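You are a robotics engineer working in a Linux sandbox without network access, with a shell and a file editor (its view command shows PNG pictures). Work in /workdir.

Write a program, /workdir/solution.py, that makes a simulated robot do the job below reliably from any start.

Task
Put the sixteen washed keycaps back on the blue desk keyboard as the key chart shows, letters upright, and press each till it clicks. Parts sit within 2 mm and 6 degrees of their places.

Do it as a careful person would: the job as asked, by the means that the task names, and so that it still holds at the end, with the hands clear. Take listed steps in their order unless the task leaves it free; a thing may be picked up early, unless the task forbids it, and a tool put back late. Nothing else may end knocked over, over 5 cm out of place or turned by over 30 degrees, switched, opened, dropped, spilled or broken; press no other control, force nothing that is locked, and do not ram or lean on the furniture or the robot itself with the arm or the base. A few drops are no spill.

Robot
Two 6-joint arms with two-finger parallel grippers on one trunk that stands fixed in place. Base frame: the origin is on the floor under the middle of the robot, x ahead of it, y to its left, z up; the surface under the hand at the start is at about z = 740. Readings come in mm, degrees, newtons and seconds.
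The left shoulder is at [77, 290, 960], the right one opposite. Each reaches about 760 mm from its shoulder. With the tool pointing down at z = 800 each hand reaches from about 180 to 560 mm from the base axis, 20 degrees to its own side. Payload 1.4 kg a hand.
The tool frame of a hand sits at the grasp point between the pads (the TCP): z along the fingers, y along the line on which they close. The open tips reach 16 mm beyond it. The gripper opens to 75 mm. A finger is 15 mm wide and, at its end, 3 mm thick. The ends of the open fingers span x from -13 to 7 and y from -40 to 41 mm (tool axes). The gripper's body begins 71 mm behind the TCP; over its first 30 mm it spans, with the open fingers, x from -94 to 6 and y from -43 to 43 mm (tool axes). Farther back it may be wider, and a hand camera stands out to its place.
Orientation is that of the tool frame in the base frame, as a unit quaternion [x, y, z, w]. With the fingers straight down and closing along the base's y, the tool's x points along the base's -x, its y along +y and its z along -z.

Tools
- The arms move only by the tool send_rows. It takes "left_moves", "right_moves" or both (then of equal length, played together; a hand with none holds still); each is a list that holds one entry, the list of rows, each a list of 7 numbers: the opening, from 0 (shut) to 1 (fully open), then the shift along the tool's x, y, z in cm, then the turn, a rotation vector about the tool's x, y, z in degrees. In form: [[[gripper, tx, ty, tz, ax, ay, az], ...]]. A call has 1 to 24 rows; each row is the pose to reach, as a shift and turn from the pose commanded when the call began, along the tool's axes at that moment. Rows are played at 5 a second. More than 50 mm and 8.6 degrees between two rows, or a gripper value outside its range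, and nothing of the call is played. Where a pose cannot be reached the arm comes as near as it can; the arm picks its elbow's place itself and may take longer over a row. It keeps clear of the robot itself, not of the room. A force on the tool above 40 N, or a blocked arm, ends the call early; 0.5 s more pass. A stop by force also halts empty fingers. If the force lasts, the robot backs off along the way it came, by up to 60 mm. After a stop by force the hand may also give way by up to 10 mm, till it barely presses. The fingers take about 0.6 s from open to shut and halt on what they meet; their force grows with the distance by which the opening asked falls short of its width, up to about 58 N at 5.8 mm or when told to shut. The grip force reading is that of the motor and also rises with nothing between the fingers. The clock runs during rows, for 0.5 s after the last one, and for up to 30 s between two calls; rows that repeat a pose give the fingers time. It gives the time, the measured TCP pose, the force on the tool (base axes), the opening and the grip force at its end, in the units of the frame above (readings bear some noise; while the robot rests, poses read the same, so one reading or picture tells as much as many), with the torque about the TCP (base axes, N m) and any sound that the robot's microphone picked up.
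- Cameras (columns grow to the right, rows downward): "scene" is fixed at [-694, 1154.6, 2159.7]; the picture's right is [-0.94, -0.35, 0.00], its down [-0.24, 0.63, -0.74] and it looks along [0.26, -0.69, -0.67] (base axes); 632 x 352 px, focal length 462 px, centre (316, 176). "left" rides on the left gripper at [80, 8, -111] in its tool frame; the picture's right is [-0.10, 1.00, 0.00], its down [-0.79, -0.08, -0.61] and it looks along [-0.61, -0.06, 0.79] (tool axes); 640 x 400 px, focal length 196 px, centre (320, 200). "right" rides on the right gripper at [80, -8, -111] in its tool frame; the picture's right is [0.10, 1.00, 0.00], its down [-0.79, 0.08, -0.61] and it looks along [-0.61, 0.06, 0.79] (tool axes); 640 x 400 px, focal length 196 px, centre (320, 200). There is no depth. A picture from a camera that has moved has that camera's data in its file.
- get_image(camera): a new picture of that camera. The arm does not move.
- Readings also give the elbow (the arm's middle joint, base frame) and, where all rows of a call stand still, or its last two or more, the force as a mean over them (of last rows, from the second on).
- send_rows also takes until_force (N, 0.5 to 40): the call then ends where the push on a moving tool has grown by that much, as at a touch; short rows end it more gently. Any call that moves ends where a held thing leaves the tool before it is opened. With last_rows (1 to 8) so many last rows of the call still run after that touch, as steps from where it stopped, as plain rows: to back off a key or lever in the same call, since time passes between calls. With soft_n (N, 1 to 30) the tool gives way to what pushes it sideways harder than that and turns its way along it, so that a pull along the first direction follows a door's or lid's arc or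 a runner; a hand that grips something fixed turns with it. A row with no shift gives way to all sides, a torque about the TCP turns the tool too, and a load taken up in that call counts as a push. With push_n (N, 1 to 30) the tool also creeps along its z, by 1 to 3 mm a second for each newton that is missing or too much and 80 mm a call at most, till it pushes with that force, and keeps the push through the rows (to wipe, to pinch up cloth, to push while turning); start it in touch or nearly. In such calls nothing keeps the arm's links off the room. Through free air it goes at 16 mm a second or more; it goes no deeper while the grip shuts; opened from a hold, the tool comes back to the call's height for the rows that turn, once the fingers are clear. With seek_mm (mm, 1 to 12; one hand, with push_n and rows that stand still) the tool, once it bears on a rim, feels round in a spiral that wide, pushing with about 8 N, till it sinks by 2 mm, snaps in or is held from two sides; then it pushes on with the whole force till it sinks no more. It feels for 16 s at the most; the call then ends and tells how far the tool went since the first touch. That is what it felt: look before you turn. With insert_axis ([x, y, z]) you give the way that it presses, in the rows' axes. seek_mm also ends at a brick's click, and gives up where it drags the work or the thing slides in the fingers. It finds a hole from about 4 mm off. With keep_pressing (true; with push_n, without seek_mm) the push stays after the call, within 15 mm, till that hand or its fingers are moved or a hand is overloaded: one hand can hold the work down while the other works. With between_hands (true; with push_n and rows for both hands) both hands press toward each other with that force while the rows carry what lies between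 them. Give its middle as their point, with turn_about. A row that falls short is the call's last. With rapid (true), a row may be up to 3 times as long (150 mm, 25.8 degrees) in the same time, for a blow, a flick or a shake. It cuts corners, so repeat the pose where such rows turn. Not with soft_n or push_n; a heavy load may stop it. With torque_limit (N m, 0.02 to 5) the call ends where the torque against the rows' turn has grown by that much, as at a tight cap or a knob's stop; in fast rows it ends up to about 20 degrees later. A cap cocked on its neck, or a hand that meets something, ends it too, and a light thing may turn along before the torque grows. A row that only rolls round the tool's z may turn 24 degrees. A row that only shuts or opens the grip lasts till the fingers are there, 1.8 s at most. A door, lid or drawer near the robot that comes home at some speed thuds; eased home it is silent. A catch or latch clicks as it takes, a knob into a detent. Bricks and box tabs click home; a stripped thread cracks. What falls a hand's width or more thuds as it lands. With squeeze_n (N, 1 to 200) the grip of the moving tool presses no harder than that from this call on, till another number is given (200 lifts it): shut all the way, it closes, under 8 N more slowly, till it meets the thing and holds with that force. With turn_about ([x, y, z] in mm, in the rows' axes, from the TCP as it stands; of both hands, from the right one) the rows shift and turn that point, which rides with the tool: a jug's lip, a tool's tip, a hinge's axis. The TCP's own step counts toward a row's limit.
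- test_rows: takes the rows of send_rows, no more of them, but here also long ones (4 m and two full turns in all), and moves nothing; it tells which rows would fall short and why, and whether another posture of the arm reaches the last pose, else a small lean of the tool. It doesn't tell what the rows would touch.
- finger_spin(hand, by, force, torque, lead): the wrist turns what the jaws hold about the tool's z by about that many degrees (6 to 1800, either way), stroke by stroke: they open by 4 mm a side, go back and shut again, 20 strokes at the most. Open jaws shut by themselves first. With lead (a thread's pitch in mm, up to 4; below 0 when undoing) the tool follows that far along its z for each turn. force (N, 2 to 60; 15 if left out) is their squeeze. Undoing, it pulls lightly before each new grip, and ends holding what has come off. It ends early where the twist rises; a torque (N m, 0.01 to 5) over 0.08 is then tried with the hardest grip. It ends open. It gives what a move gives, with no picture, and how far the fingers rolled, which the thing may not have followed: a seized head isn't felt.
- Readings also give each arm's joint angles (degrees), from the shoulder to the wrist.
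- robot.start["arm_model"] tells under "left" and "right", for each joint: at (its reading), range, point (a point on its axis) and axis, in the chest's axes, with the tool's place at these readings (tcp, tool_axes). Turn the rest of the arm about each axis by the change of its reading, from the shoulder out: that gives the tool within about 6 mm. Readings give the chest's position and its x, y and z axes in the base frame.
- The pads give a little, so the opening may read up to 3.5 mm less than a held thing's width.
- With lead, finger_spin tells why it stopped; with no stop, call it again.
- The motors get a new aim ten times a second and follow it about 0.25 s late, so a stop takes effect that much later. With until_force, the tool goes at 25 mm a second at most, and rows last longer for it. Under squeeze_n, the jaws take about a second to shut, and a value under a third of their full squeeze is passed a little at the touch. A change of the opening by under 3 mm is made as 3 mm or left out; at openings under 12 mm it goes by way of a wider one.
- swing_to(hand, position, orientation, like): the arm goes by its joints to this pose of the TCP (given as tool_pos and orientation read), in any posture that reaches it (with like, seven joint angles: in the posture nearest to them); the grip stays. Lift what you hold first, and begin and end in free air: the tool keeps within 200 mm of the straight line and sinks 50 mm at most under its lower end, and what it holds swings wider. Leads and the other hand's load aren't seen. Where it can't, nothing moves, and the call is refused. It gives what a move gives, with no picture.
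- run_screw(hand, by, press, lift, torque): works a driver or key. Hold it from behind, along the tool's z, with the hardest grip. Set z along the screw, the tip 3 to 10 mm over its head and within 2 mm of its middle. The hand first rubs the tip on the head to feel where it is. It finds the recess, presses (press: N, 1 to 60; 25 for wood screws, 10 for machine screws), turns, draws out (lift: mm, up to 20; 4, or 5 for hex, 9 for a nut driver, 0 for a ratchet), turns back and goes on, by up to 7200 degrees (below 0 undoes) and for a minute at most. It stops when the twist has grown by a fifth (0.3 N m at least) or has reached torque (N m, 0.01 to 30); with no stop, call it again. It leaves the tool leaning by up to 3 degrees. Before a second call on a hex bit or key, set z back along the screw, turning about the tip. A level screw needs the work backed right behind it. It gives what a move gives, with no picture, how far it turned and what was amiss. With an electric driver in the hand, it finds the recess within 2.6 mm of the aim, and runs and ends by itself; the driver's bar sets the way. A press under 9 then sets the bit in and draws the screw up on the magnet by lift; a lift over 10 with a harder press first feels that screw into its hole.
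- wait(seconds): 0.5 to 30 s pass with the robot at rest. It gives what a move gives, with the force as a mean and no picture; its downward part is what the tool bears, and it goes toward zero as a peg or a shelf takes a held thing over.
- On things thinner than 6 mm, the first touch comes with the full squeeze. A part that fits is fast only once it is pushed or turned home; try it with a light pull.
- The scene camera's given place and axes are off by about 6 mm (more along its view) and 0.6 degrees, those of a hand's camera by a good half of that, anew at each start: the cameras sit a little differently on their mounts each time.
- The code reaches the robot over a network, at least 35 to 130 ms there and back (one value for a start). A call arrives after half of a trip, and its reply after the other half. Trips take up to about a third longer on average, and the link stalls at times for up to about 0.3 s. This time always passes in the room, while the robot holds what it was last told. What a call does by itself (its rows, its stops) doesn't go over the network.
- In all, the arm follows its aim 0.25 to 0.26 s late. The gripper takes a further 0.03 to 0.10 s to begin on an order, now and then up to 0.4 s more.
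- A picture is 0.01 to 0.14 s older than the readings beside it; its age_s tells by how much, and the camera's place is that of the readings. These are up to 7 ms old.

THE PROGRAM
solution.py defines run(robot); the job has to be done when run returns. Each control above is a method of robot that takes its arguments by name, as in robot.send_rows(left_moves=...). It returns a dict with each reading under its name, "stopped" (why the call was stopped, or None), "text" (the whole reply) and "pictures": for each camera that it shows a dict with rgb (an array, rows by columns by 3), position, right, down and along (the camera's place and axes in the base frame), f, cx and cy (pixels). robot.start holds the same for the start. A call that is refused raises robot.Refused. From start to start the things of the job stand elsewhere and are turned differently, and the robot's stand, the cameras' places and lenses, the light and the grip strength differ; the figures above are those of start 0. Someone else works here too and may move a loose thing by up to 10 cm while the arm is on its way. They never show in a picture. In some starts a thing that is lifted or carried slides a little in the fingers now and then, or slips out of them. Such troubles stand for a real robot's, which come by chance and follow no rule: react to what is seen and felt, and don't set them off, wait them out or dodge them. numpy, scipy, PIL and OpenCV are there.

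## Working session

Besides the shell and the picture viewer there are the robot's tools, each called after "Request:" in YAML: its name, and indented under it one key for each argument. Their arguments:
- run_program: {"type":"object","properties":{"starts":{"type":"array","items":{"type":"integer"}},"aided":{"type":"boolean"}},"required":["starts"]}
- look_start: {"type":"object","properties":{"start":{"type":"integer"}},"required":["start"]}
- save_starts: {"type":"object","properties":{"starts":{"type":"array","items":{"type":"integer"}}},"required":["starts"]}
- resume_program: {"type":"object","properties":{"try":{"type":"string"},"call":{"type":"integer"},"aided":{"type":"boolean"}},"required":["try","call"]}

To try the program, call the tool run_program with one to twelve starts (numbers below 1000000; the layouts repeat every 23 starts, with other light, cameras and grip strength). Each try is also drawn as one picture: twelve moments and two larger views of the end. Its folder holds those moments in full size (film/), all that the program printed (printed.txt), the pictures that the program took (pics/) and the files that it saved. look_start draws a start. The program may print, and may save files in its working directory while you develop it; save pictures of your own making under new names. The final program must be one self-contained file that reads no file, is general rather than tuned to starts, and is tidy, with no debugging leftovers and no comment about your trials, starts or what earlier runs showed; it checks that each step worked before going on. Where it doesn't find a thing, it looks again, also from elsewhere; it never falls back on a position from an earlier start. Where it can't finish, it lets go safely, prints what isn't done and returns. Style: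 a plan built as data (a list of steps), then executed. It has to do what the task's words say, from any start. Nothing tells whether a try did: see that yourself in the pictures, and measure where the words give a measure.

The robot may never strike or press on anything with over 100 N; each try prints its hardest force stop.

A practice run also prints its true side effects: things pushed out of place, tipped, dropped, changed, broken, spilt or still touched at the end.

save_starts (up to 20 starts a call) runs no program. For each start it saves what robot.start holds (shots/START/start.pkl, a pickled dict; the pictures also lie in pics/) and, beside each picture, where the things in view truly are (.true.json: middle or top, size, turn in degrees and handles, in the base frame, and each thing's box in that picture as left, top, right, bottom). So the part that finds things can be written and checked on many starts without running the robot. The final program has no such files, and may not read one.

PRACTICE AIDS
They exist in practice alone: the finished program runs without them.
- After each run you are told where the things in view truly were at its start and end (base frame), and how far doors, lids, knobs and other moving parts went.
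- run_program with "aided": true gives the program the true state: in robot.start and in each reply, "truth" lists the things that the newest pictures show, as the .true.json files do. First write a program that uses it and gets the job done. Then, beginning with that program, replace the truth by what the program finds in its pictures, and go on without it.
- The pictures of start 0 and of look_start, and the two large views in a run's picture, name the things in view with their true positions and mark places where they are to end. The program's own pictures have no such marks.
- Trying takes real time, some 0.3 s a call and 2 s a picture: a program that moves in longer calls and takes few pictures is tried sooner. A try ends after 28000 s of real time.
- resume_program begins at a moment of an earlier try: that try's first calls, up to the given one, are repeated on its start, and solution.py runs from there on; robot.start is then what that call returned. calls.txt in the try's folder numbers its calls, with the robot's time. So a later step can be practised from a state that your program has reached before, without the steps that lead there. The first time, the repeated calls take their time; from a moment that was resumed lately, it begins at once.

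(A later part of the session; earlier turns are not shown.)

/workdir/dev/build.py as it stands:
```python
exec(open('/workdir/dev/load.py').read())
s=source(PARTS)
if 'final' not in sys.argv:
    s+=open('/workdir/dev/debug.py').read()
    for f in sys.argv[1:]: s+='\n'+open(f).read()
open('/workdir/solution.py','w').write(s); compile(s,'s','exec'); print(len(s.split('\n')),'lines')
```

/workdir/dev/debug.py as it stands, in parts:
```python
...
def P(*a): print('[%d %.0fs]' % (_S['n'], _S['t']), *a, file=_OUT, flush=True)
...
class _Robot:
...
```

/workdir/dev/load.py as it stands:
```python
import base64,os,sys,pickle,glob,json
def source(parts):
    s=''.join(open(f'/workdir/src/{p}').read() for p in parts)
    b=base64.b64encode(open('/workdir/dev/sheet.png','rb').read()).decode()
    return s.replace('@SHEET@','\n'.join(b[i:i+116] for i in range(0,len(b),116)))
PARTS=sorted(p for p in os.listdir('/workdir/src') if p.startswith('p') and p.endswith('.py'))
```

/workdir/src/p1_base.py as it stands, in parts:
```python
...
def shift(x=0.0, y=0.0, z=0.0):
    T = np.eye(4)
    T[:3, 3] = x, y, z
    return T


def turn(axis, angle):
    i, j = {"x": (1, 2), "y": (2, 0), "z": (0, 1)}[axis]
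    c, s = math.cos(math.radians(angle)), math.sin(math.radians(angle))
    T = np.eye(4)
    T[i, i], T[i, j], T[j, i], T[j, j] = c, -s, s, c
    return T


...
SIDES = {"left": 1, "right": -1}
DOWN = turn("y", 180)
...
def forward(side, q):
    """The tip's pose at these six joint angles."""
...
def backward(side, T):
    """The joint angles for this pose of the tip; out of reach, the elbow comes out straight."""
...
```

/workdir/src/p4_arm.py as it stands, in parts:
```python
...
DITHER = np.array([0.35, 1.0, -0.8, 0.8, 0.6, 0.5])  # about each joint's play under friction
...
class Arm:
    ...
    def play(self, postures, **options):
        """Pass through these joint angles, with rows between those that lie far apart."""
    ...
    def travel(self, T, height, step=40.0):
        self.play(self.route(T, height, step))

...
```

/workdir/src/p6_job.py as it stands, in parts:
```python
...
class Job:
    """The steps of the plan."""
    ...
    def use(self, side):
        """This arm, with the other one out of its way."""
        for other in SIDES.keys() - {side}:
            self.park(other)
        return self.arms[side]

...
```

```bash
cd /workdir && cat runs/017_start12/out.txt | cut -c1-200; cat runs/015_start3/calls.txt | head -30; ls runs/015_start3
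```

```text
[2 4s] pose [ 17.56  20.05 112.56  47.39  90.    17.56]
[3 5s] 0.00 [-0.33 -1.26 -0.22  0.43 -0.41 -0.09] [0.1, -0.1, 1.7]
[4 6s] 0.25 [-0.11 -0.97 -0.36  0.33 -0.15 -0.11] [-1.2, -0.1, 0.8]
[5 6s] 0.50 [ 0.04 -0.34 -0.16  0.58  0.11 -0.07] [-3.6, 2.0, -0.1]
[6 7s] 0.75 [ 0.19 -0.18 -0.01  0.57  0.11 -0.04] [-5.6, 2.6, 0.2]
[7 8s] 1.00 [0.71 0.13 0.19 0.56 0.44 0.25] [-3.5, 1.9, -0.9]
[8 9s] 1.25 [0.88 0.58 0.7  0.92 0.58 0.77] [-2.9, 2.5, -0.1]
[9 10s] 1.50 [1.14 0.63 0.76 0.93 0.94 0.8 ] [-2.0, 0.4, 0.5]
[10 10s] 1.75 [1.25 1.09 1.05 1.24 0.9  1.15] [-3.5, 1.2, -1.1]
[11 11s] 2.00 [1.56 1.02 1.13 1.17 1.33 1.34] [-1.7, 1.6, 0.6]
[12 12s] 2.25 [1.74 1.44 1.47 1.65 1.5  1.65] [-4.2, 2.7, -0.4]
[13 13s] 2.50 [1.87 1.73 1.81 1.84 1.57 1.55] [-3.0, 2.4, -0.2]
[14 14s] 2.25 [1.95 1.76 2.01 2.01 1.57 1.63] [-0.4, 1.1, 0.0]
[15 15s] 2.00 [1.92 1.72 1.94 1.88 1.61 1.6 ] [0.8, 0.9, -0.1]
[16 15s] 1.75 [1.77 1.74 1.97 1.88 1.61 1.45] [2.1, -0.3, 1.1]
[17 16s] 1.50 [1.71 1.71 1.94 1.87 1.61 1.5 ] [0.0, -1.8, 0.3]
[18 17s] 1.25 [1.36 1.61 1.81 1.78 1.4  1.26] [2.6, -0.7, 0.0]
[19 18s] 1.00 [1.38 1.63 1.31 1.24 1.4  1.29] [5.0, -3.9, 0.2]
[20 18s] 0.75 [1.07 1.61 1.18 1.31 1.22 1.2 ] [2.2, -0.9, -2.2]
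[21 19s] 0.50 [0.87 1.21 0.82 0.95 1.12 1.11] [6.9, -2.4, -0.8]
[22 20s] 0.25 [0.44 1.13 0.73 0.87 0.55 0.45] [3.2, -1.7, -0.1]
[23 21s] 0.00 [0.14 0.69 0.33 0.58 0.66 0.49] [2.7, -1.5, -0.9]
[24 22s] -0.25 [0.14 0.69 0.33 0.58 0.66 0.49] [2.8, -1.5, -0.9]
[25 22s] -0.50 [-0.27  0.36  0.08  0.26  0.19 -0.27] [3.7, -1.9, 0.1]
[26 23s] -0.75 [-0.75 -0.12 -0.61 -0.59 -0.33 -0.41] [3.2, -1.1, -0.3]
[27 24s] -1.00 [-0.77 -0.02 -0.5  -0.47 -0.36 -0.42] [3.4, -1.1, -0.5]
[28 25s] -1.25 [-1.23 -0.55 -1.05 -1.09 -0.78 -1.11] [5.1, -1.8, 0.1]
[29 26s] -1.50 [-1.2  -0.44 -0.94 -0.95 -0.7  -1.08] [3.9, -1.7, -0.1]
[30 26s] -1.75 [-1.5  -0.77 -1.24 -1.3  -1.19 -1.04] [4.0, -1.9, -0.7]
[31 27s] -2.00 [-1.61 -0.98 -1.33 -1.28 -1.16 -1.26] [4.6, -2.4, -1.3]
[32 28s] -2.25 [-2.04 -1.44 -1.89 -1.86 -1.63 -1.9 ] [7.0, -3.1, -0.6]
[33 29s] -2.50 [-2.16 -1.45 -2.08 -1.92 -1.66 -2.02] [4.1, -1.6, -0.5]
[34 29s] 0.00 [-0.16 -1.05 -1.02 -0.51 -0.19 -0.39] [-4.3, 1.8, -0.3]
[35 30s] 0.00 [-0.19 -1.05 -1.01 -0.54 -0.3  -0.42] [-3.5, 1.9, 0.1]
[36 31s] 0.00 [-0.18 -1.02 -0.98 -0.53 -0.3  -0.41] [-3.9, 1.6, 0.9]
[37 34s] pose [ 5.43 76.05 15.76 87.   90.    5.43]
[38 35s] 0.00 [ 0.26 -2.16 -2.25 -1.79 -0.05  0.49] [-3.6, -0.2, 1.9]
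[39 36s] 0.25 [ 0.29  0.88 -0.5   0.71 -0.21  0.51] [1.1, 0.0, -2.1]
[40 37s] 0.50 [ 0.46  0.47 -1.2  -0.7   0.02  0.58] [0.7, -0.3, -1.4]
[41 38s] 0.75 [ 0.51  0.58 -2.91 -0.1   0.11  0.63] [5.1, 0.6, -3.5]
[42 38s] 1.00 [ 0.8  -1.84 -4.6  -2.23  0.3   0.68] [1.6, -0.1, -0.1]
[43 39s] 1.25 [ 1.04 -1.98 -4.91 -2.14  0.51  0.69] [-0.5, 0.9, -0.1]
[44 40s] 1.50 [ 1.2  -1.23 -4.11 -1.37  0.77  1.09] [5.0, 0.5, -2.0]
[45 41s] 1.75 [ 1.64 -0.78 -2.92 -0.66  1.35  1.3 ] [-1.3, 0.6, -0.2]
[46 42s] 2.00 [ 1.76 -1.7  -6.13 -2.27  1.38  1.43] [-7.1, 1.3, 0.1]
[47 42s] 2.25 [ 2.12 -1.18 -3.69 -1.06  1.93  2.12] [1.3, 0.0, 0.0]
[48 43s] 2.50 [ 2.18 -0.53 -3.7  -0.47  1.77  2.09] [-5.2, 1.0, 1.5]
[49 44s] 2.25 [ 2.2  -1.44 -2.6  -1.59  1.72  2.06] [-2.3, 0.3, 1.0]
[50 45s] 2.00 [2.08 1.23 2.   1.62 1.78 2.07] [-3.8, 0.2, 1.0]
[51 46s] 1.75 [ 1.93 -1.06 -1.65 -0.33  1.74  2.03] [-3.7, -0.6, 1.8]
[52 47s] 1.50 [ 1.81 -1.92 -1.97 -1.3   1.7   2.01] [-1.9, -0.6, 3.0]
[53 47s] 1.25 [1.5  0.06 2.   0.99 1.41 1.36] [-1.8, 0.2, 2.3]
[54 48s] 1.00 [1.43 0.65 2.   0.87 1.47 1.29] [-1.6, 0.0, 0.9]
[55 49s] 0.75 [ 1.14 -0.69 -0.57 -0.28  1.22  1.35] [-1.9, -0.7, 1.5]
[56 50s] 0.50 [ 0.73 -1.5  -1.31 -1.16  0.98  1.17] [-1.9, -0.1, 0.8]
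[57 50s] 0.25 [ 0.51 -0.2   2.    0.48  0.77  0.72] [-1.5, -0.5, 2.2]
[58 51s] 0.00 [ 0.28 -0.22  2.    0.6   0.75  0.49] [-1.5, 0.4, 1.7]
[59 52s] -0.25 [-0.01 -0.48  2.    0.24  0.21 -0.01] [-1.6, -1.1, 2.2]
[60 53s] -0.50 [-0.23 -0.54  2.    0.28 -0.02  0.  ] [-1.8, 0.8, 1.6]
[61 54s] -0.75 [-0.52 -2.02 -0.32 -1.05 -0.23 -0.4 ] [-1.6, -0.1, 1.1]
[62 54s] -1.00 [-0.72 -0.86  2.    0.35 -0.27 -0.59] [-1.6, -1.1, 1.7]
[63 55s] -1.25 [-0.9  -0.56  2.    0.15 -0.4  -0.66] [-1.4, 0.1, 1.6]
[64 56s] -1.50 [-1.2  -1.94  0.28 -1.26 -1.03 -1.16] [-1.3, -0.1, 1.5]
[65 57s] -1.75 [-1.37 -2.47 -0.46 -1.37 -1.05 -1.21] [-1.3, -0.3, 2.7]
[66 58s] -2.00 [-1.53 -1.27  2.   -0.34 -1.39 -1.47] [0.3, -0.8, 2.3]
[67 58s] -2.25 [-1.8  -0.94  2.   -0.45 -1.54 -1.62] [-0.6, -0.5, 2.0]
[68 59s] -2.50 [-2.13 -2.13  0.04 -1.7  -2.   -1.93] [-1.9, -0.2, 1.8]
[69 60s] 0.00 [-0.17 -1.06 -1.71 -1.9  -0.36 -0.51] [0.2, 1.1, 0.2]
[70 61s] 0.00 [-0.13 -1.4  -2.37 -2.33 -0.35 -0.58] [0.2, 1.1, -0.4]
[71 61s] 0.00 [-0.12 -1.07 -1.7  -1.99 -0.35 -0.57] [-0.5, 0.6, -0.2]
1 2.4 s send_rows
2 4.4 s send_rows
3 5.6 s send_rows
4 5.7 s get_image
5 7.1 s send_rows
6 7.1 s get_image
7 8.6 s send_rows
8 8.6 s get_image
9 10.4 s send_rows
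10 10.5 s get_image
11 12.3 s send_rows
12 13.8 s send_rows
13 14.9 s send_rows
14 15.0 s get_image
15 16.4 s send_rows
16 16.5 s get_image
17 17.9 s send_rows
18 18.0 s get_image
19 19.4 s send_rows
20 19.5 s get_image
21 23.1 s send_rows
22 24.3 s send_rows
23 24.4 s get_image
24 28.5 s send_rows
25 32.2 s send_rows
26 33.4 s send_rows
27 33.5 s get_image
28 38.7 s send_rows
29 43.2 s send_rows
30 45.5 s send_rows
calls.txt
film
film.png
log.pkl
out.txt
pics
printed.txt
solution.py
```

```bash
cd /workdir && cat > dev/x3.py <<'EOF'
def run(robot):
    robot = _Robot(robot); job = Job(robot); rng = np.random.default_rng(0)
    D2 = np.array([0.45, 1.0, -0.75, 0.65, 0.7, 0.65])
    S = dict(A=(DITHER, np.linspace(1.6, .2, 12), 1), B=(D2, np.linspace(2.4, .4, 12), 1), C=(D2, np.linspace(3.2, .4, 18), 1),
             D=(D2, np.linspace(1.8, .4, 9), 2), E=(D2, np.linspace(2.2, .8, 18), 1), F=(D2, np.linspace(2.6, .8, 8), 1))
    R = []
    for side in SIDES:
        arm = job.use(side); s = SIDES[side]
        for T in (shift(330, 200 * s, 830) @ DOWN, shift(450, 60 * s, 830) @ turn('y', 180 - 10)):
            arm.travel(T, 830); q0 = backward(side, arm.command)
            for name, (D, amps, rep) in S.items():
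                E = []
                for i in range(6):
                    q = q0 + rng.uniform(-1, 1, 6)
                    sg = rng.choice([-1, 1], 6) if i % 2 == 0 else -sg
                    arm.play([q + 2.5 * sg] * 2 + [q])
                    arm.play([q] + [q + D * (-1) ** j * a for j, a in enumerate(amps) for _ in range(rep)] + [q])
                    E.append(np.r_[arm.q - q, forward(side, arm.q)[:3, 3] - forward(side, q)[:3, 3]])
                E = np.array(E); P(side, q0[2].round(), name, 'mean', E.mean(0)[6:], 'sd', E.std(0, ddof=1))
EOF
python3 dev/build.py dev/x3.py
```

```text
1446 lines
```

Request:
run_program:
  starts: [12,3,9,20]

```text
start 12: the program ran to its end; ended at 753 s after 294 calls; force stops 0; side effects: none; picture: runs/018_start12/film.png
truly, at the start (base frame, mm): blue desk keyboard middle [422.0, -50.0, 753.0], turned -90.0 degrees; three keycap middle [306.0, -244.0, 745.0], turned -151.0 degrees; seven keycap middle [263.0, 127.0, 745.0], turned 122.0 degrees; back keycap middle [559.0, -205.0, 745.0], turned -68.0 degrees; tab keycap middle [389.0, -249.0, 745.0], turned -69.0 degrees; letter w keycap middle [341.0, -346.0, 745.0], turned -136.0 degrees; letter r keycap middle [272.0, 176.0, 745.0], turned -128.0 degrees; letter y keycap middle [305.0, 122.0, 745.0], turned 162.0 degrees; letter p keycap middle [270.0, -78.0, 745.0], turned 166.0 degrees; letter d keycap middle [480.0, 227.0, 745.0], turned 145.0 degrees; letter g keycap middle [432.0, -257.0, 745.0], turned 55.0 degrees; letter k keycap middle [476.0, -263.0, 745.0], turned 146.0 degrees; enter keycap middle [517.0, -77.0, 745.0], turned 168.0 degrees; letter c keycap middle [314.0, -50.0, 745.0], turned 133.0 degrees; letter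 b keycap middle [245.0, -30.0, 745.0], turned -3.0 degrees; letter m keycap middle [611.0, 128.0, 745.0], turned -29.0 degrees
truly, at the end (base frame, mm): blue desk keyboard middle [422.0, -50.0, 753.0], turned -90.0 degrees; three keycap middle [306.0, -244.0, 745.0], turned -151.0 degrees; seven keycap middle [263.0, 127.0, 745.0], turned 122.0 degrees; back keycap middle [559.0, -205.0, 745.0], turned -68.0 degrees; tab keycap middle [389.0, -249.0, 745.0], turned -69.0 degrees; letter w keycap middle [341.0, -346.0, 745.0], turned -136.0 degrees; letter r keycap middle [272.0, 176.0, 745.0], turned -128.0 degrees; letter y keycap middle [305.0, 122.0, 745.0], turned 162.0 degrees; letter p keycap middle [270.0, -78.0, 745.0], turned 166.0 degrees; letter d keycap middle [480.0, 227.0, 745.0], turned 145.0 degrees; letter g keycap middle [432.0, -257.0, 745.0], turned 55.0 degrees; letter k keycap middle [476.0, -263.0, 745.0], turned 146.0 degrees; enter keycap middle [517.0, -77.0, 745.0], turned 168.0 degrees; letter c keycap middle [314.0, -50.0, 745.0], turned 133.0 degrees; letter b keycap middle [245.0, -30.0, 745.0], turned -3.0 degrees; letter m keycap middle [611.0, 128.0, 745.0], turned -29.0 degrees

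start 3: the program ran to its end; ended at 757 s after 294 calls; force stops 0; side effects: none; picture: runs/018_start3/film.png
truly, at the start (base frame, mm): blue desk keyboard middle [417.0, 1.0, 753.0], turned -90.0 degrees; three keycap middle [217.0, -55.0, 745.0], turned -117.0 degrees; seven keycap middle [585.0, 22.0, 745.0], turned 131.0 degrees; back keycap middle [582.0, -154.0, 745.0], turned 110.0 degrees; tab keycap middle [217.0, 17.0, 745.0], turned 179.0 degrees; letter w keycap middle [336.0, -309.0, 745.0], turned 26.0 degrees; letter r keycap middle [301.0, 18.0, 745.0], turned 87.0 degrees; letter y keycap middle [234.0, 60.0, 745.0], turned -81.0 degrees; letter p keycap middle [407.0, -339.0, 745.0], turned -21.0 degrees; letter d keycap middle [295.0, 77.0, 745.0], turned 153.0 degrees; letter g keycap middle [448.0, -239.0, 745.0], turned 78.0 degrees; letter k keycap middle [579.0, -90.0, 745.0], turned -53.0 degrees; enter keycap middle [309.0, -140.0, 745.0], turned 173.0 degrees; letter c keycap middle [234.0, 233.0, 745.0], turned -130.0 degrees; letter b keycap middle [516.0, 158.0, 745.0], turned 131.0 degrees; letter m keycap middle [637.0, 200.0, 745.0], turned -65.0 degrees
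truly, at the end (base frame, mm): blue desk keyboard middle [474.0, -67.0, 753.0], turned -89.0 degrees; three keycap middle [217.0, -55.0, 745.0], turned -117.0 degrees; seven keycap middle [585.0, 22.0, 745.0], turned 131.0 degrees; back keycap middle [582.0, -154.0, 745.0], turned 110.0 degrees; tab keycap middle [217.0, 17.0, 745.0], turned 179.0 degrees; letter w keycap middle [336.0, -309.0, 745.0], turned 26.0 degrees; letter r keycap middle [301.0, 18.0, 745.0], turned 87.0 degrees; letter y keycap middle [234.0, 60.0, 745.0], turned -81.0 degrees; letter p keycap middle [407.0, -339.0, 745.0], turned -21.0 degrees; letter d keycap middle [295.0, 77.0, 745.0], turned 153.0 degrees; letter g keycap middle [448.0, -239.0, 745.0], turned 78.0 degrees; letter k keycap middle [579.0, -90.0, 745.0], turned -53.0 degrees; enter keycap middle [309.0, -140.0, 745.0], turned 173.0 degrees; letter c keycap middle [234.0, 233.0, 745.0], turned -130.0 degrees; letter b keycap middle [516.0, 158.0, 745.0], turned 131.0 degrees; letter m keycap middle [637.0, 200.0, 745.0], turned -65.0 degrees

start 9: the program ran to its end; ended at 766 s after 294 calls; force stops 0; side effects: none; picture: runs/018_start9/film.png
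truly, at the start (base frame, mm): blue desk keyboard middle [428.0, -19.0, 753.0], turned -90.0 degrees; three keycap middle [320.0, -181.0, 745.0], turned -167.0 degrees; seven keycap middle [338.0, -84.0, 745.0], turned 75.0 degrees; back keycap middle [497.0, -370.0, 745.0], turned 158.0 degrees; tab keycap middle [606.0, -275.0, 745.0], turned 15.0 degrees; letter w keycap middle [400.0, -349.0, 745.0], turned 13.0 degrees; letter r keycap middle [575.0, 35.0, 745.0], turned 157.0 degrees; letter y keycap middle [606.0, 172.0, 745.0], turned -141.0 degrees; letter p keycap middle [308.0, -40.0, 745.0], turned 161.0 degrees; letter d keycap middle [270.0, -41.0, 745.0], turned 80.0 degrees; letter g keycap middle [277.0, -234.0, 745.0], turned 14.0 degrees; letter k keycap middle [436.0, -226.0, 745.0], turned -161.0 degrees; enter keycap middle [490.0, 194.0, 745.0], turned -159.0 degrees; letter c keycap middle [566.0, 205.0, 745.0], turned 106.0 degrees; letter b keycap middle [555.0, -197.0, 745.0], turned -149.0 degrees; letter m keycap middle [301.0, -119.0, 745.0], turned -166.0 degrees
truly, at the end (base frame, mm): blue desk keyboard middle [428.0, -19.0, 753.0], turned -90.0 degrees; three keycap middle [320.0, -181.0, 745.0], turned -167.0 degrees; seven keycap middle [338.0, -84.0, 745.0], turned 75.0 degrees; back keycap middle [497.0, -370.0, 745.0], turned 158.0 degrees; tab keycap middle [606.0, -275.0, 745.0], turned 15.0 degrees; letter w keycap middle [400.0, -349.0, 745.0], turned 13.0 degrees; letter r keycap middle [575.0, 35.0, 745.0], turned 157.0 degrees; letter y keycap middle [606.0, 172.0, 745.0], turned -141.0 degrees; letter p keycap middle [308.0, -40.0, 745.0], turned 161.0 degrees; letter d keycap middle [270.0, -41.0, 745.0],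 turned 80.0 degrees; letter g keycap middle [277.0, -234.0, 745.0], turned 14.0 degrees; letter k keycap middle [436.0, -226.0, 745.0], turned -161.0 degrees; enter keycap middle [490.0, 194.0, 745.0], turned -159.0 degrees; letter c keycap middle [566.0, 205.0, 745.0], turned 106.0 degrees; letter b keycap middle [555.0, -197.0, 745.0], turned -149.0 degrees; letter m keycap middle [301.0, -119.0, 745.0], turned -166.0 degrees

start 20: the program ran to its end; ended at 749 s after 294 calls; force stops 0; side effects: none; picture: runs/018_start20/film.png
truly, at the start (base frame, mm): blue desk keyboard middle [440.0, -24.0, 753.0], turned -92.0 degrees; three keycap middle [434.0, -210.0, 745.0], turned -63.0 degrees; seven keycap middle [267.0, 93.0, 745.0], turned 14.0 degrees; back keycap middle [546.0, -145.0, 745.0], turned -139.0 degrees; tab keycap middle [548.0, 31.0, 745.0], turned 130.0 degrees; letter w keycap middle [317.0, -240.0, 745.0], turned 2.0 degrees; letter r keycap middle [209.0, 115.0, 745.0], turned 12.0 degrees; letter y keycap middle [205.0, 37.0, 745.0], turned -94.0 degrees; letter p keycap middle [271.0, -105.0, 745.0], turned 176.0 degrees; letter d keycap middle [523.0, 251.0, 745.0], turned -11.0 degrees; letter g keycap middle [344.0, -173.0, 745.0], turned -58.0 degrees; letter k keycap middle [342.0, -12.0, 745.0], turned 138.0 degrees; enter keycap middle [579.0, -69.0, 745.0], turned -33.0 degrees; letter c keycap middle [569.0, -21.0, 745.0], turned 126.0 degrees; letter m keycap middle [524.0, -23.0, 745.0], turned -12.0 degrees; space bar middle [618.0, 219.0, 745.0], turned -89.0 degrees
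truly, at the end (base frame, mm): blue desk keyboard middle [440.0, -24.0, 753.0], turned -92.0 degrees; three keycap middle [434.0, -210.0, 745.0], turned -63.0 degrees; seven keycap middle [267.0, 93.0, 745.0], turned 14.0 degrees; back keycap middle [546.0, -145.0, 745.0], turned -139.0 degrees; tab keycap middle [548.0, 31.0, 745.0], turned 130.0 degrees; letter w keycap middle [317.0, -240.0, 745.0], turned 2.0 degrees; letter r keycap middle [209.0, 115.0, 745.0], turned 12.0 degrees; letter y keycap middle [205.0, 37.0, 745.0], turned -94.0 degrees; letter p keycap middle [271.0, -105.0, 745.0], turned 176.0 degrees; letter d keycap middle [523.0, 251.0, 745.0], turned -11.0 degrees; letter g keycap middle [344.0, -173.0, 745.0], turned -58.0 degrees; letter k keycap middle [342.0, -12.0, 745.0], turned 138.0 degrees; enter keycap middle [579.0, -69.0, 745.0], turned -33.0 degrees; letter c keycap middle [569.0, -21.0, 745.0], turned 126.0 degrees; letter b keycap middle [588.0, -290.0, 745.0], turned -144.0 degrees; letter m keycap middle [524.0, -23.0, 745.0], turned -12.0 degrees
```

```bash
cd /workdir && for s in 12 3 9 20; do echo == $s; cut -d']' -f2- runs/018_start$s/out.txt | awk '{print}' | sed 's/  */ /g' | cut -c1-140 | awk '{ if ($3=="A"||$3=="B"||$3=="C"||$3=="D"||$3=="E"||$3=="F") print }' > /tmp/o$s.txt; done; python3 - <<'EOF'
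import re,numpy as np
np.set_printoptions(precision=2,suppress=True,linewidth=200)
for s in (12,3,9,20):
    R={}
    for l in open(f'/tmp/o{s}.txt'):
        w=l.split(); a=re.findall(r'\[([^\]]*)\]',l); R.setdefault(w[2],[]).append((np.array(a[0].split(),float),np.array(a[1].split(),float)))
    print('==',s)
    for k,v in R.items():
        sd=np.array([x[1] for x in v]); print(k,'joint sd',np.sqrt((sd[:,:6]**2).mean(0)),'tip sd per pose',np.linalg.norm(sd[:,6:],axis=1),'mean z',np.array([x[0][2] for x in v]))
EOF
```

```text
== 12
== 3
== 9
== 20
== 12
A joint sd [0.1  0.2  0.27 0.22 0.07 0.16] tip sd per pose [0.8  2.48 1.11 2.02] mean z [-1.03 -2.28 -0.95 -1.8 ]
B joint sd [0.08 0.17 0.24 0.22 0.05 0.13] tip sd per pose [0.77 1.5  1.15 1.62] mean z [-1.01 -2.22 -0.49 -1.36]
C joint sd [0.06 0.17 0.17 0.22 0.08 0.1 ] tip sd per pose [0.88 1.7  1.1  1.49] mean z [-0.59 -2.1  -1.14 -2.41]
D joint sd [0.14 0.18 0.31 0.27 0.1  0.13] tip sd per pose [1.42 1.81 1.25 2.21] mean z [-0.76 -0.17 -0.76 -2.26]
E joint sd [0.08 0.2  0.19 0.19 0.1  0.13] tip sd per pose [1.17 1.66 0.68 1.19] mean z [-1.03 -1.25 -0.85 -1.96]
F joint sd [0.08 0.17 0.22 0.19 0.08 0.11] tip sd per pose [0.99 1.79 0.91 1.74] mean z [-1.33 -1.71 -0.64 -1.53]
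== 3
A joint sd [0.09 0.21 0.23 0.18 0.12 0.16] tip sd per pose [0.88 2.06 1.59 2.16] mean z [-1.   -0.67 -1.24 -2.17]
B joint sd [0.1  0.25 0.34 0.25 0.09 0.16] tip sd per pose [1.04 2.43 0.61 2.29] mean z [-0.71 -1.67 -1.11 -2.31]
C joint sd [0.09 0.21 0.26 0.2  0.06 0.12] tip sd per pose [1.05 1.83 0.83 2.28] mean z [-1.49 -1.01 -1.04 -1.13]
D joint sd [0.1  0.18 0.23 0.21 0.08 0.12] tip sd per pose [1.35 1.23 1.34 1.4 ] mean z [-1.25 -0.5  -1.23 -1.24]
E joint sd [0.08 0.2  0.29 0.24 0.11 0.14] tip sd per pose [0.87 2.24 0.9  1.52] mean z [-1.   -2.2  -0.94 -1.96]
F joint sd [0.09 0.24 0.25 0.19 0.11 0.14] tip sd per pose [1.19 2.07 1.24 1.99] mean z [-1.05 -1.57 -1.1  -1.68]
== 9
A joint sd [0.07 0.1  0.15 0.13 0.09 0.14] tip sd per pose [0.53 1.68 0.5  0.96] mean z [-1.51 -1.79 -0.63 -1.55]
B joint sd [0.06 0.12 0.12 0.13 0.12 0.15] tip sd per pose [0.6  0.89 0.52 1.16] mean z [-1.37 -1.87 -0.97 -1.33]
C joint sd [0.06 0.1  0.15 0.16 0.1  0.12] tip sd per pose [0.72 1.17 0.76 1.32] mean z [-1.36 -1.91 -0.86 -1.66]
D joint sd [0.08 0.11 0.14 0.13 0.09 0.1 ] tip sd per pose [0.86 0.93 0.59 0.83] mean z [-1.32 -1.8  -0.63 -0.94]
E joint sd [0.06 0.1  0.13 0.14 0.11 0.11] tip sd per pose [0.74 1.35 0.69 0.78] mean z [-1.17 -2.22 -0.87 -2.19]
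F joint sd [0.1  0.14 0.17 0.15 0.13 0.13] tip sd per pose [0.7  1.26 0.49 0.99] mean z [-1.13 -3.15 -0.98 -2.11]
== 20
A joint sd [0.09 0.16 0.16 0.16 0.1  0.12] tip sd per pose [0.85 1.77 0.93 1.84] mean z [-1.1  -1.99 -0.98 -2.08]
B joint sd [0.06 0.13 0.15 0.12 0.1  0.1 ] tip sd per pose [0.73 1.07 0.59 1.23] mean z [-1.04 -1.89 -0.96 -2.28]
C joint sd [0.09 0.17 0.19 0.16 0.09 0.12] tip sd per pose [0.82 1.12 0.92 1.62] mean z [-0.9  -1.71 -0.88 -1.19]
D joint sd [0.09 0.15 0.24 0.18 0.11 0.11] tip sd per pose [0.88 1.23 1.15 2.25] mean z [-0.76 -1.89 -0.78 -0.79]
E joint sd [0.09 0.14 0.21 0.2  0.1  0.12] tip sd per pose [0.76 1.27 1.35 0.97] mean z [-0.92 -1.83 -0.83 -0.76]
F joint sd [0.08 0.15 0.21 0.18 0.1  0.12] tip sd per pose [0.91 1.55 0.8  1.94] mean z [-1.31 -2.08 -0.85 -2.19]
```

```bash
cd /workdir && python3 - <<'EOF'
import cv2,numpy as np,glob
ims=[cv2.imread(glob.glob(f'shots/{s}/pics/*left*.png')[0] if glob.glob(f'shots/{s}/pics/*left*.png') else glob.glob(f'shots/{s}/*left*.png')[0]) for s in (4,16,20,21)]
cv2.imwrite('/tmp/a.png',np.vstack([np.hstack(ims[:2]),np.hstack(ims[2:])]))
EOF
grep -h RESULT runs/016*/out.txt | cut -c1-190; ls runs/015_start3/pics | sed -n 1,5p
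```

```text
[77 122s] RESULT Tab 4 6 ok [(15.1, 7.0), 15.1, 15.1]
[102 167s] RESULT Back 10 6 ok [(15.1, 12.5), 15.1, 15.1]
[116 199s] RESULT W 25 6 pick it slipped from the fingers [(0.0, 37.5)] ([343.0, -346.0, 745.0], -136.0, 0, [740.0, 751.0])
[142 246s] RESULT R 10 3 ok [(16.6, 10.9), 16.6, 16.6]
[171 293s] RESULT Y 58 6 ok [(14.6, 52.8), 14.6, 14.6]
[189 324s] RESULT P 25 3 pick it slipped from the fingers [(0.0, 0.1)] ([271.0, -79.0, 745.0], 166.0, 0, [740.0, 751.0])
[217 381s] RESULT G 4 3 ok [(17.2, 6.0), 17.2, 17.2]
[250 440s] RESULT K 4 6 ok [(15.3, 7.2), 15.3, 15.3]
[277 493s] RESULT C 10 6 ok [(15.1, 9.8), 15.1, 15.1]
[298 536s] RESULT B 25 6 carry the arm could not go there [(14.6, 21.2), (14.6, 21.3)] ([208.0, -4.0, 817.0], -3.0, 1, [812.0, 823.0])
[322 577s] RESULT 7 10 3 ok [(16.9, 7.9), 16.9, 16.9]
[346 619s] RESULT Tab 58 6 ok [(14.6, 53.0), 14.6, 14.6]
[375 674s] RESULT Back 25 3 ok [(16.4, 26.3), 16.4, 16.4]
[401 722s] RESULT R 4 3 ok [(16.6, 5.0), 16.6, 16.6]
[78 123s] RESULT Enter 4 6 ok [(15.5, 5.9), 15.5, 15.5]
[93 155s] RESULT R 10 6 pick it slipped from the fingers [(0.0, 0.5)] ([301.0, 18.0, 745.0], 88.0, 0, [740.0, 751.0])
[110 185s] RESULT Y 25 6 carry the arm could not go there [(14.8, 21.6), (14.8, 21.5)] ([201.0, 38.0, 816.0], -81.0, 2, [810.0, 822.0])
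[134 226s] RESULT D 10 3 ok [(16.6, 10.0), 16.6, 16.6]
[140 238s] RESULT Enter 58 6 pick it is not where it was [(27.4, 0.0)] ([325.0, -66.0, 745.0], -151.0, 0, [740.0, 751.0])
[166 286s] RESULT R 25 3 ok [(16.6, 23.6), 16.6, 16.6]
[183 321s] RESULT D 4 3 pick it slipped from the fingers [(0.0, 0.1)] ([298.0, 81.0, 745.0], 152.0, 0, [740.0, 751.0])
[76 123s] RESULT Enter 4 6 ok [(15.5, 4.7), 15.5, 15.5]
[100 166s] RESULT P 10 6 ok [(14.8, 10.2), 14.8, 14.8]
[116 193s] RESULT D 25 6 carry the arm could not go there [(14.6, 23.4), (14.6, 23.7)] ([226.0, -60.0, 808.0], 80.0, 2, [802.0, 813.0])
[142 244s] RESULT G 10 3 ok [(16.7, 7.1), 16.7, 16.7]
[157 273s] RESULT K 58 6 pick it is not where it was [(27.0, 0.0)] ([443.0, -224.0, 745.0], -161.0, 0, [740.0, 751.0])
[177 320s] RESULT B 25 3 pick no good grip on it [(27.0, 0.1)] ([555.0, -197.0, 745.0], -149.0, 0, [740.0, 751.0])
[201 362s] RESULT M 4 3 ok [(16.7, 6.0), 16.7, 16.7]
[216 395s] RESULT 3 4 6 pick it slipped from the fingers [(5.6, 0.1)] ([343.0, -232.0, 748.0], -63.0, 104, [738.0, 758.0])
[240 440s] RESULT 7 10 6 ok [(14.2, 7.8), 14.2, 14.2]
[279 511s] RESULT Enter 25 6 ok [(14.8, 23.6), 14.8, 14.8]
[305 560s] RESULT P 10 3 ok [(16.9, 6.1), 16.9, 16.9]
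[335 612s] RESULT G 58 6 ok [(14.8, 51.4), 14.8, 14.8]
[357 646s] RESULT M 25 3 ok [(16.6, 25.1), 16.4, 16.4]
[382 691s] RESULT 7 4 3 ok [(16.7, 7.0), 16.7, 16.7]
000_left.json
000_left.png
000_right.json
000_right.png
000_scene.json
```

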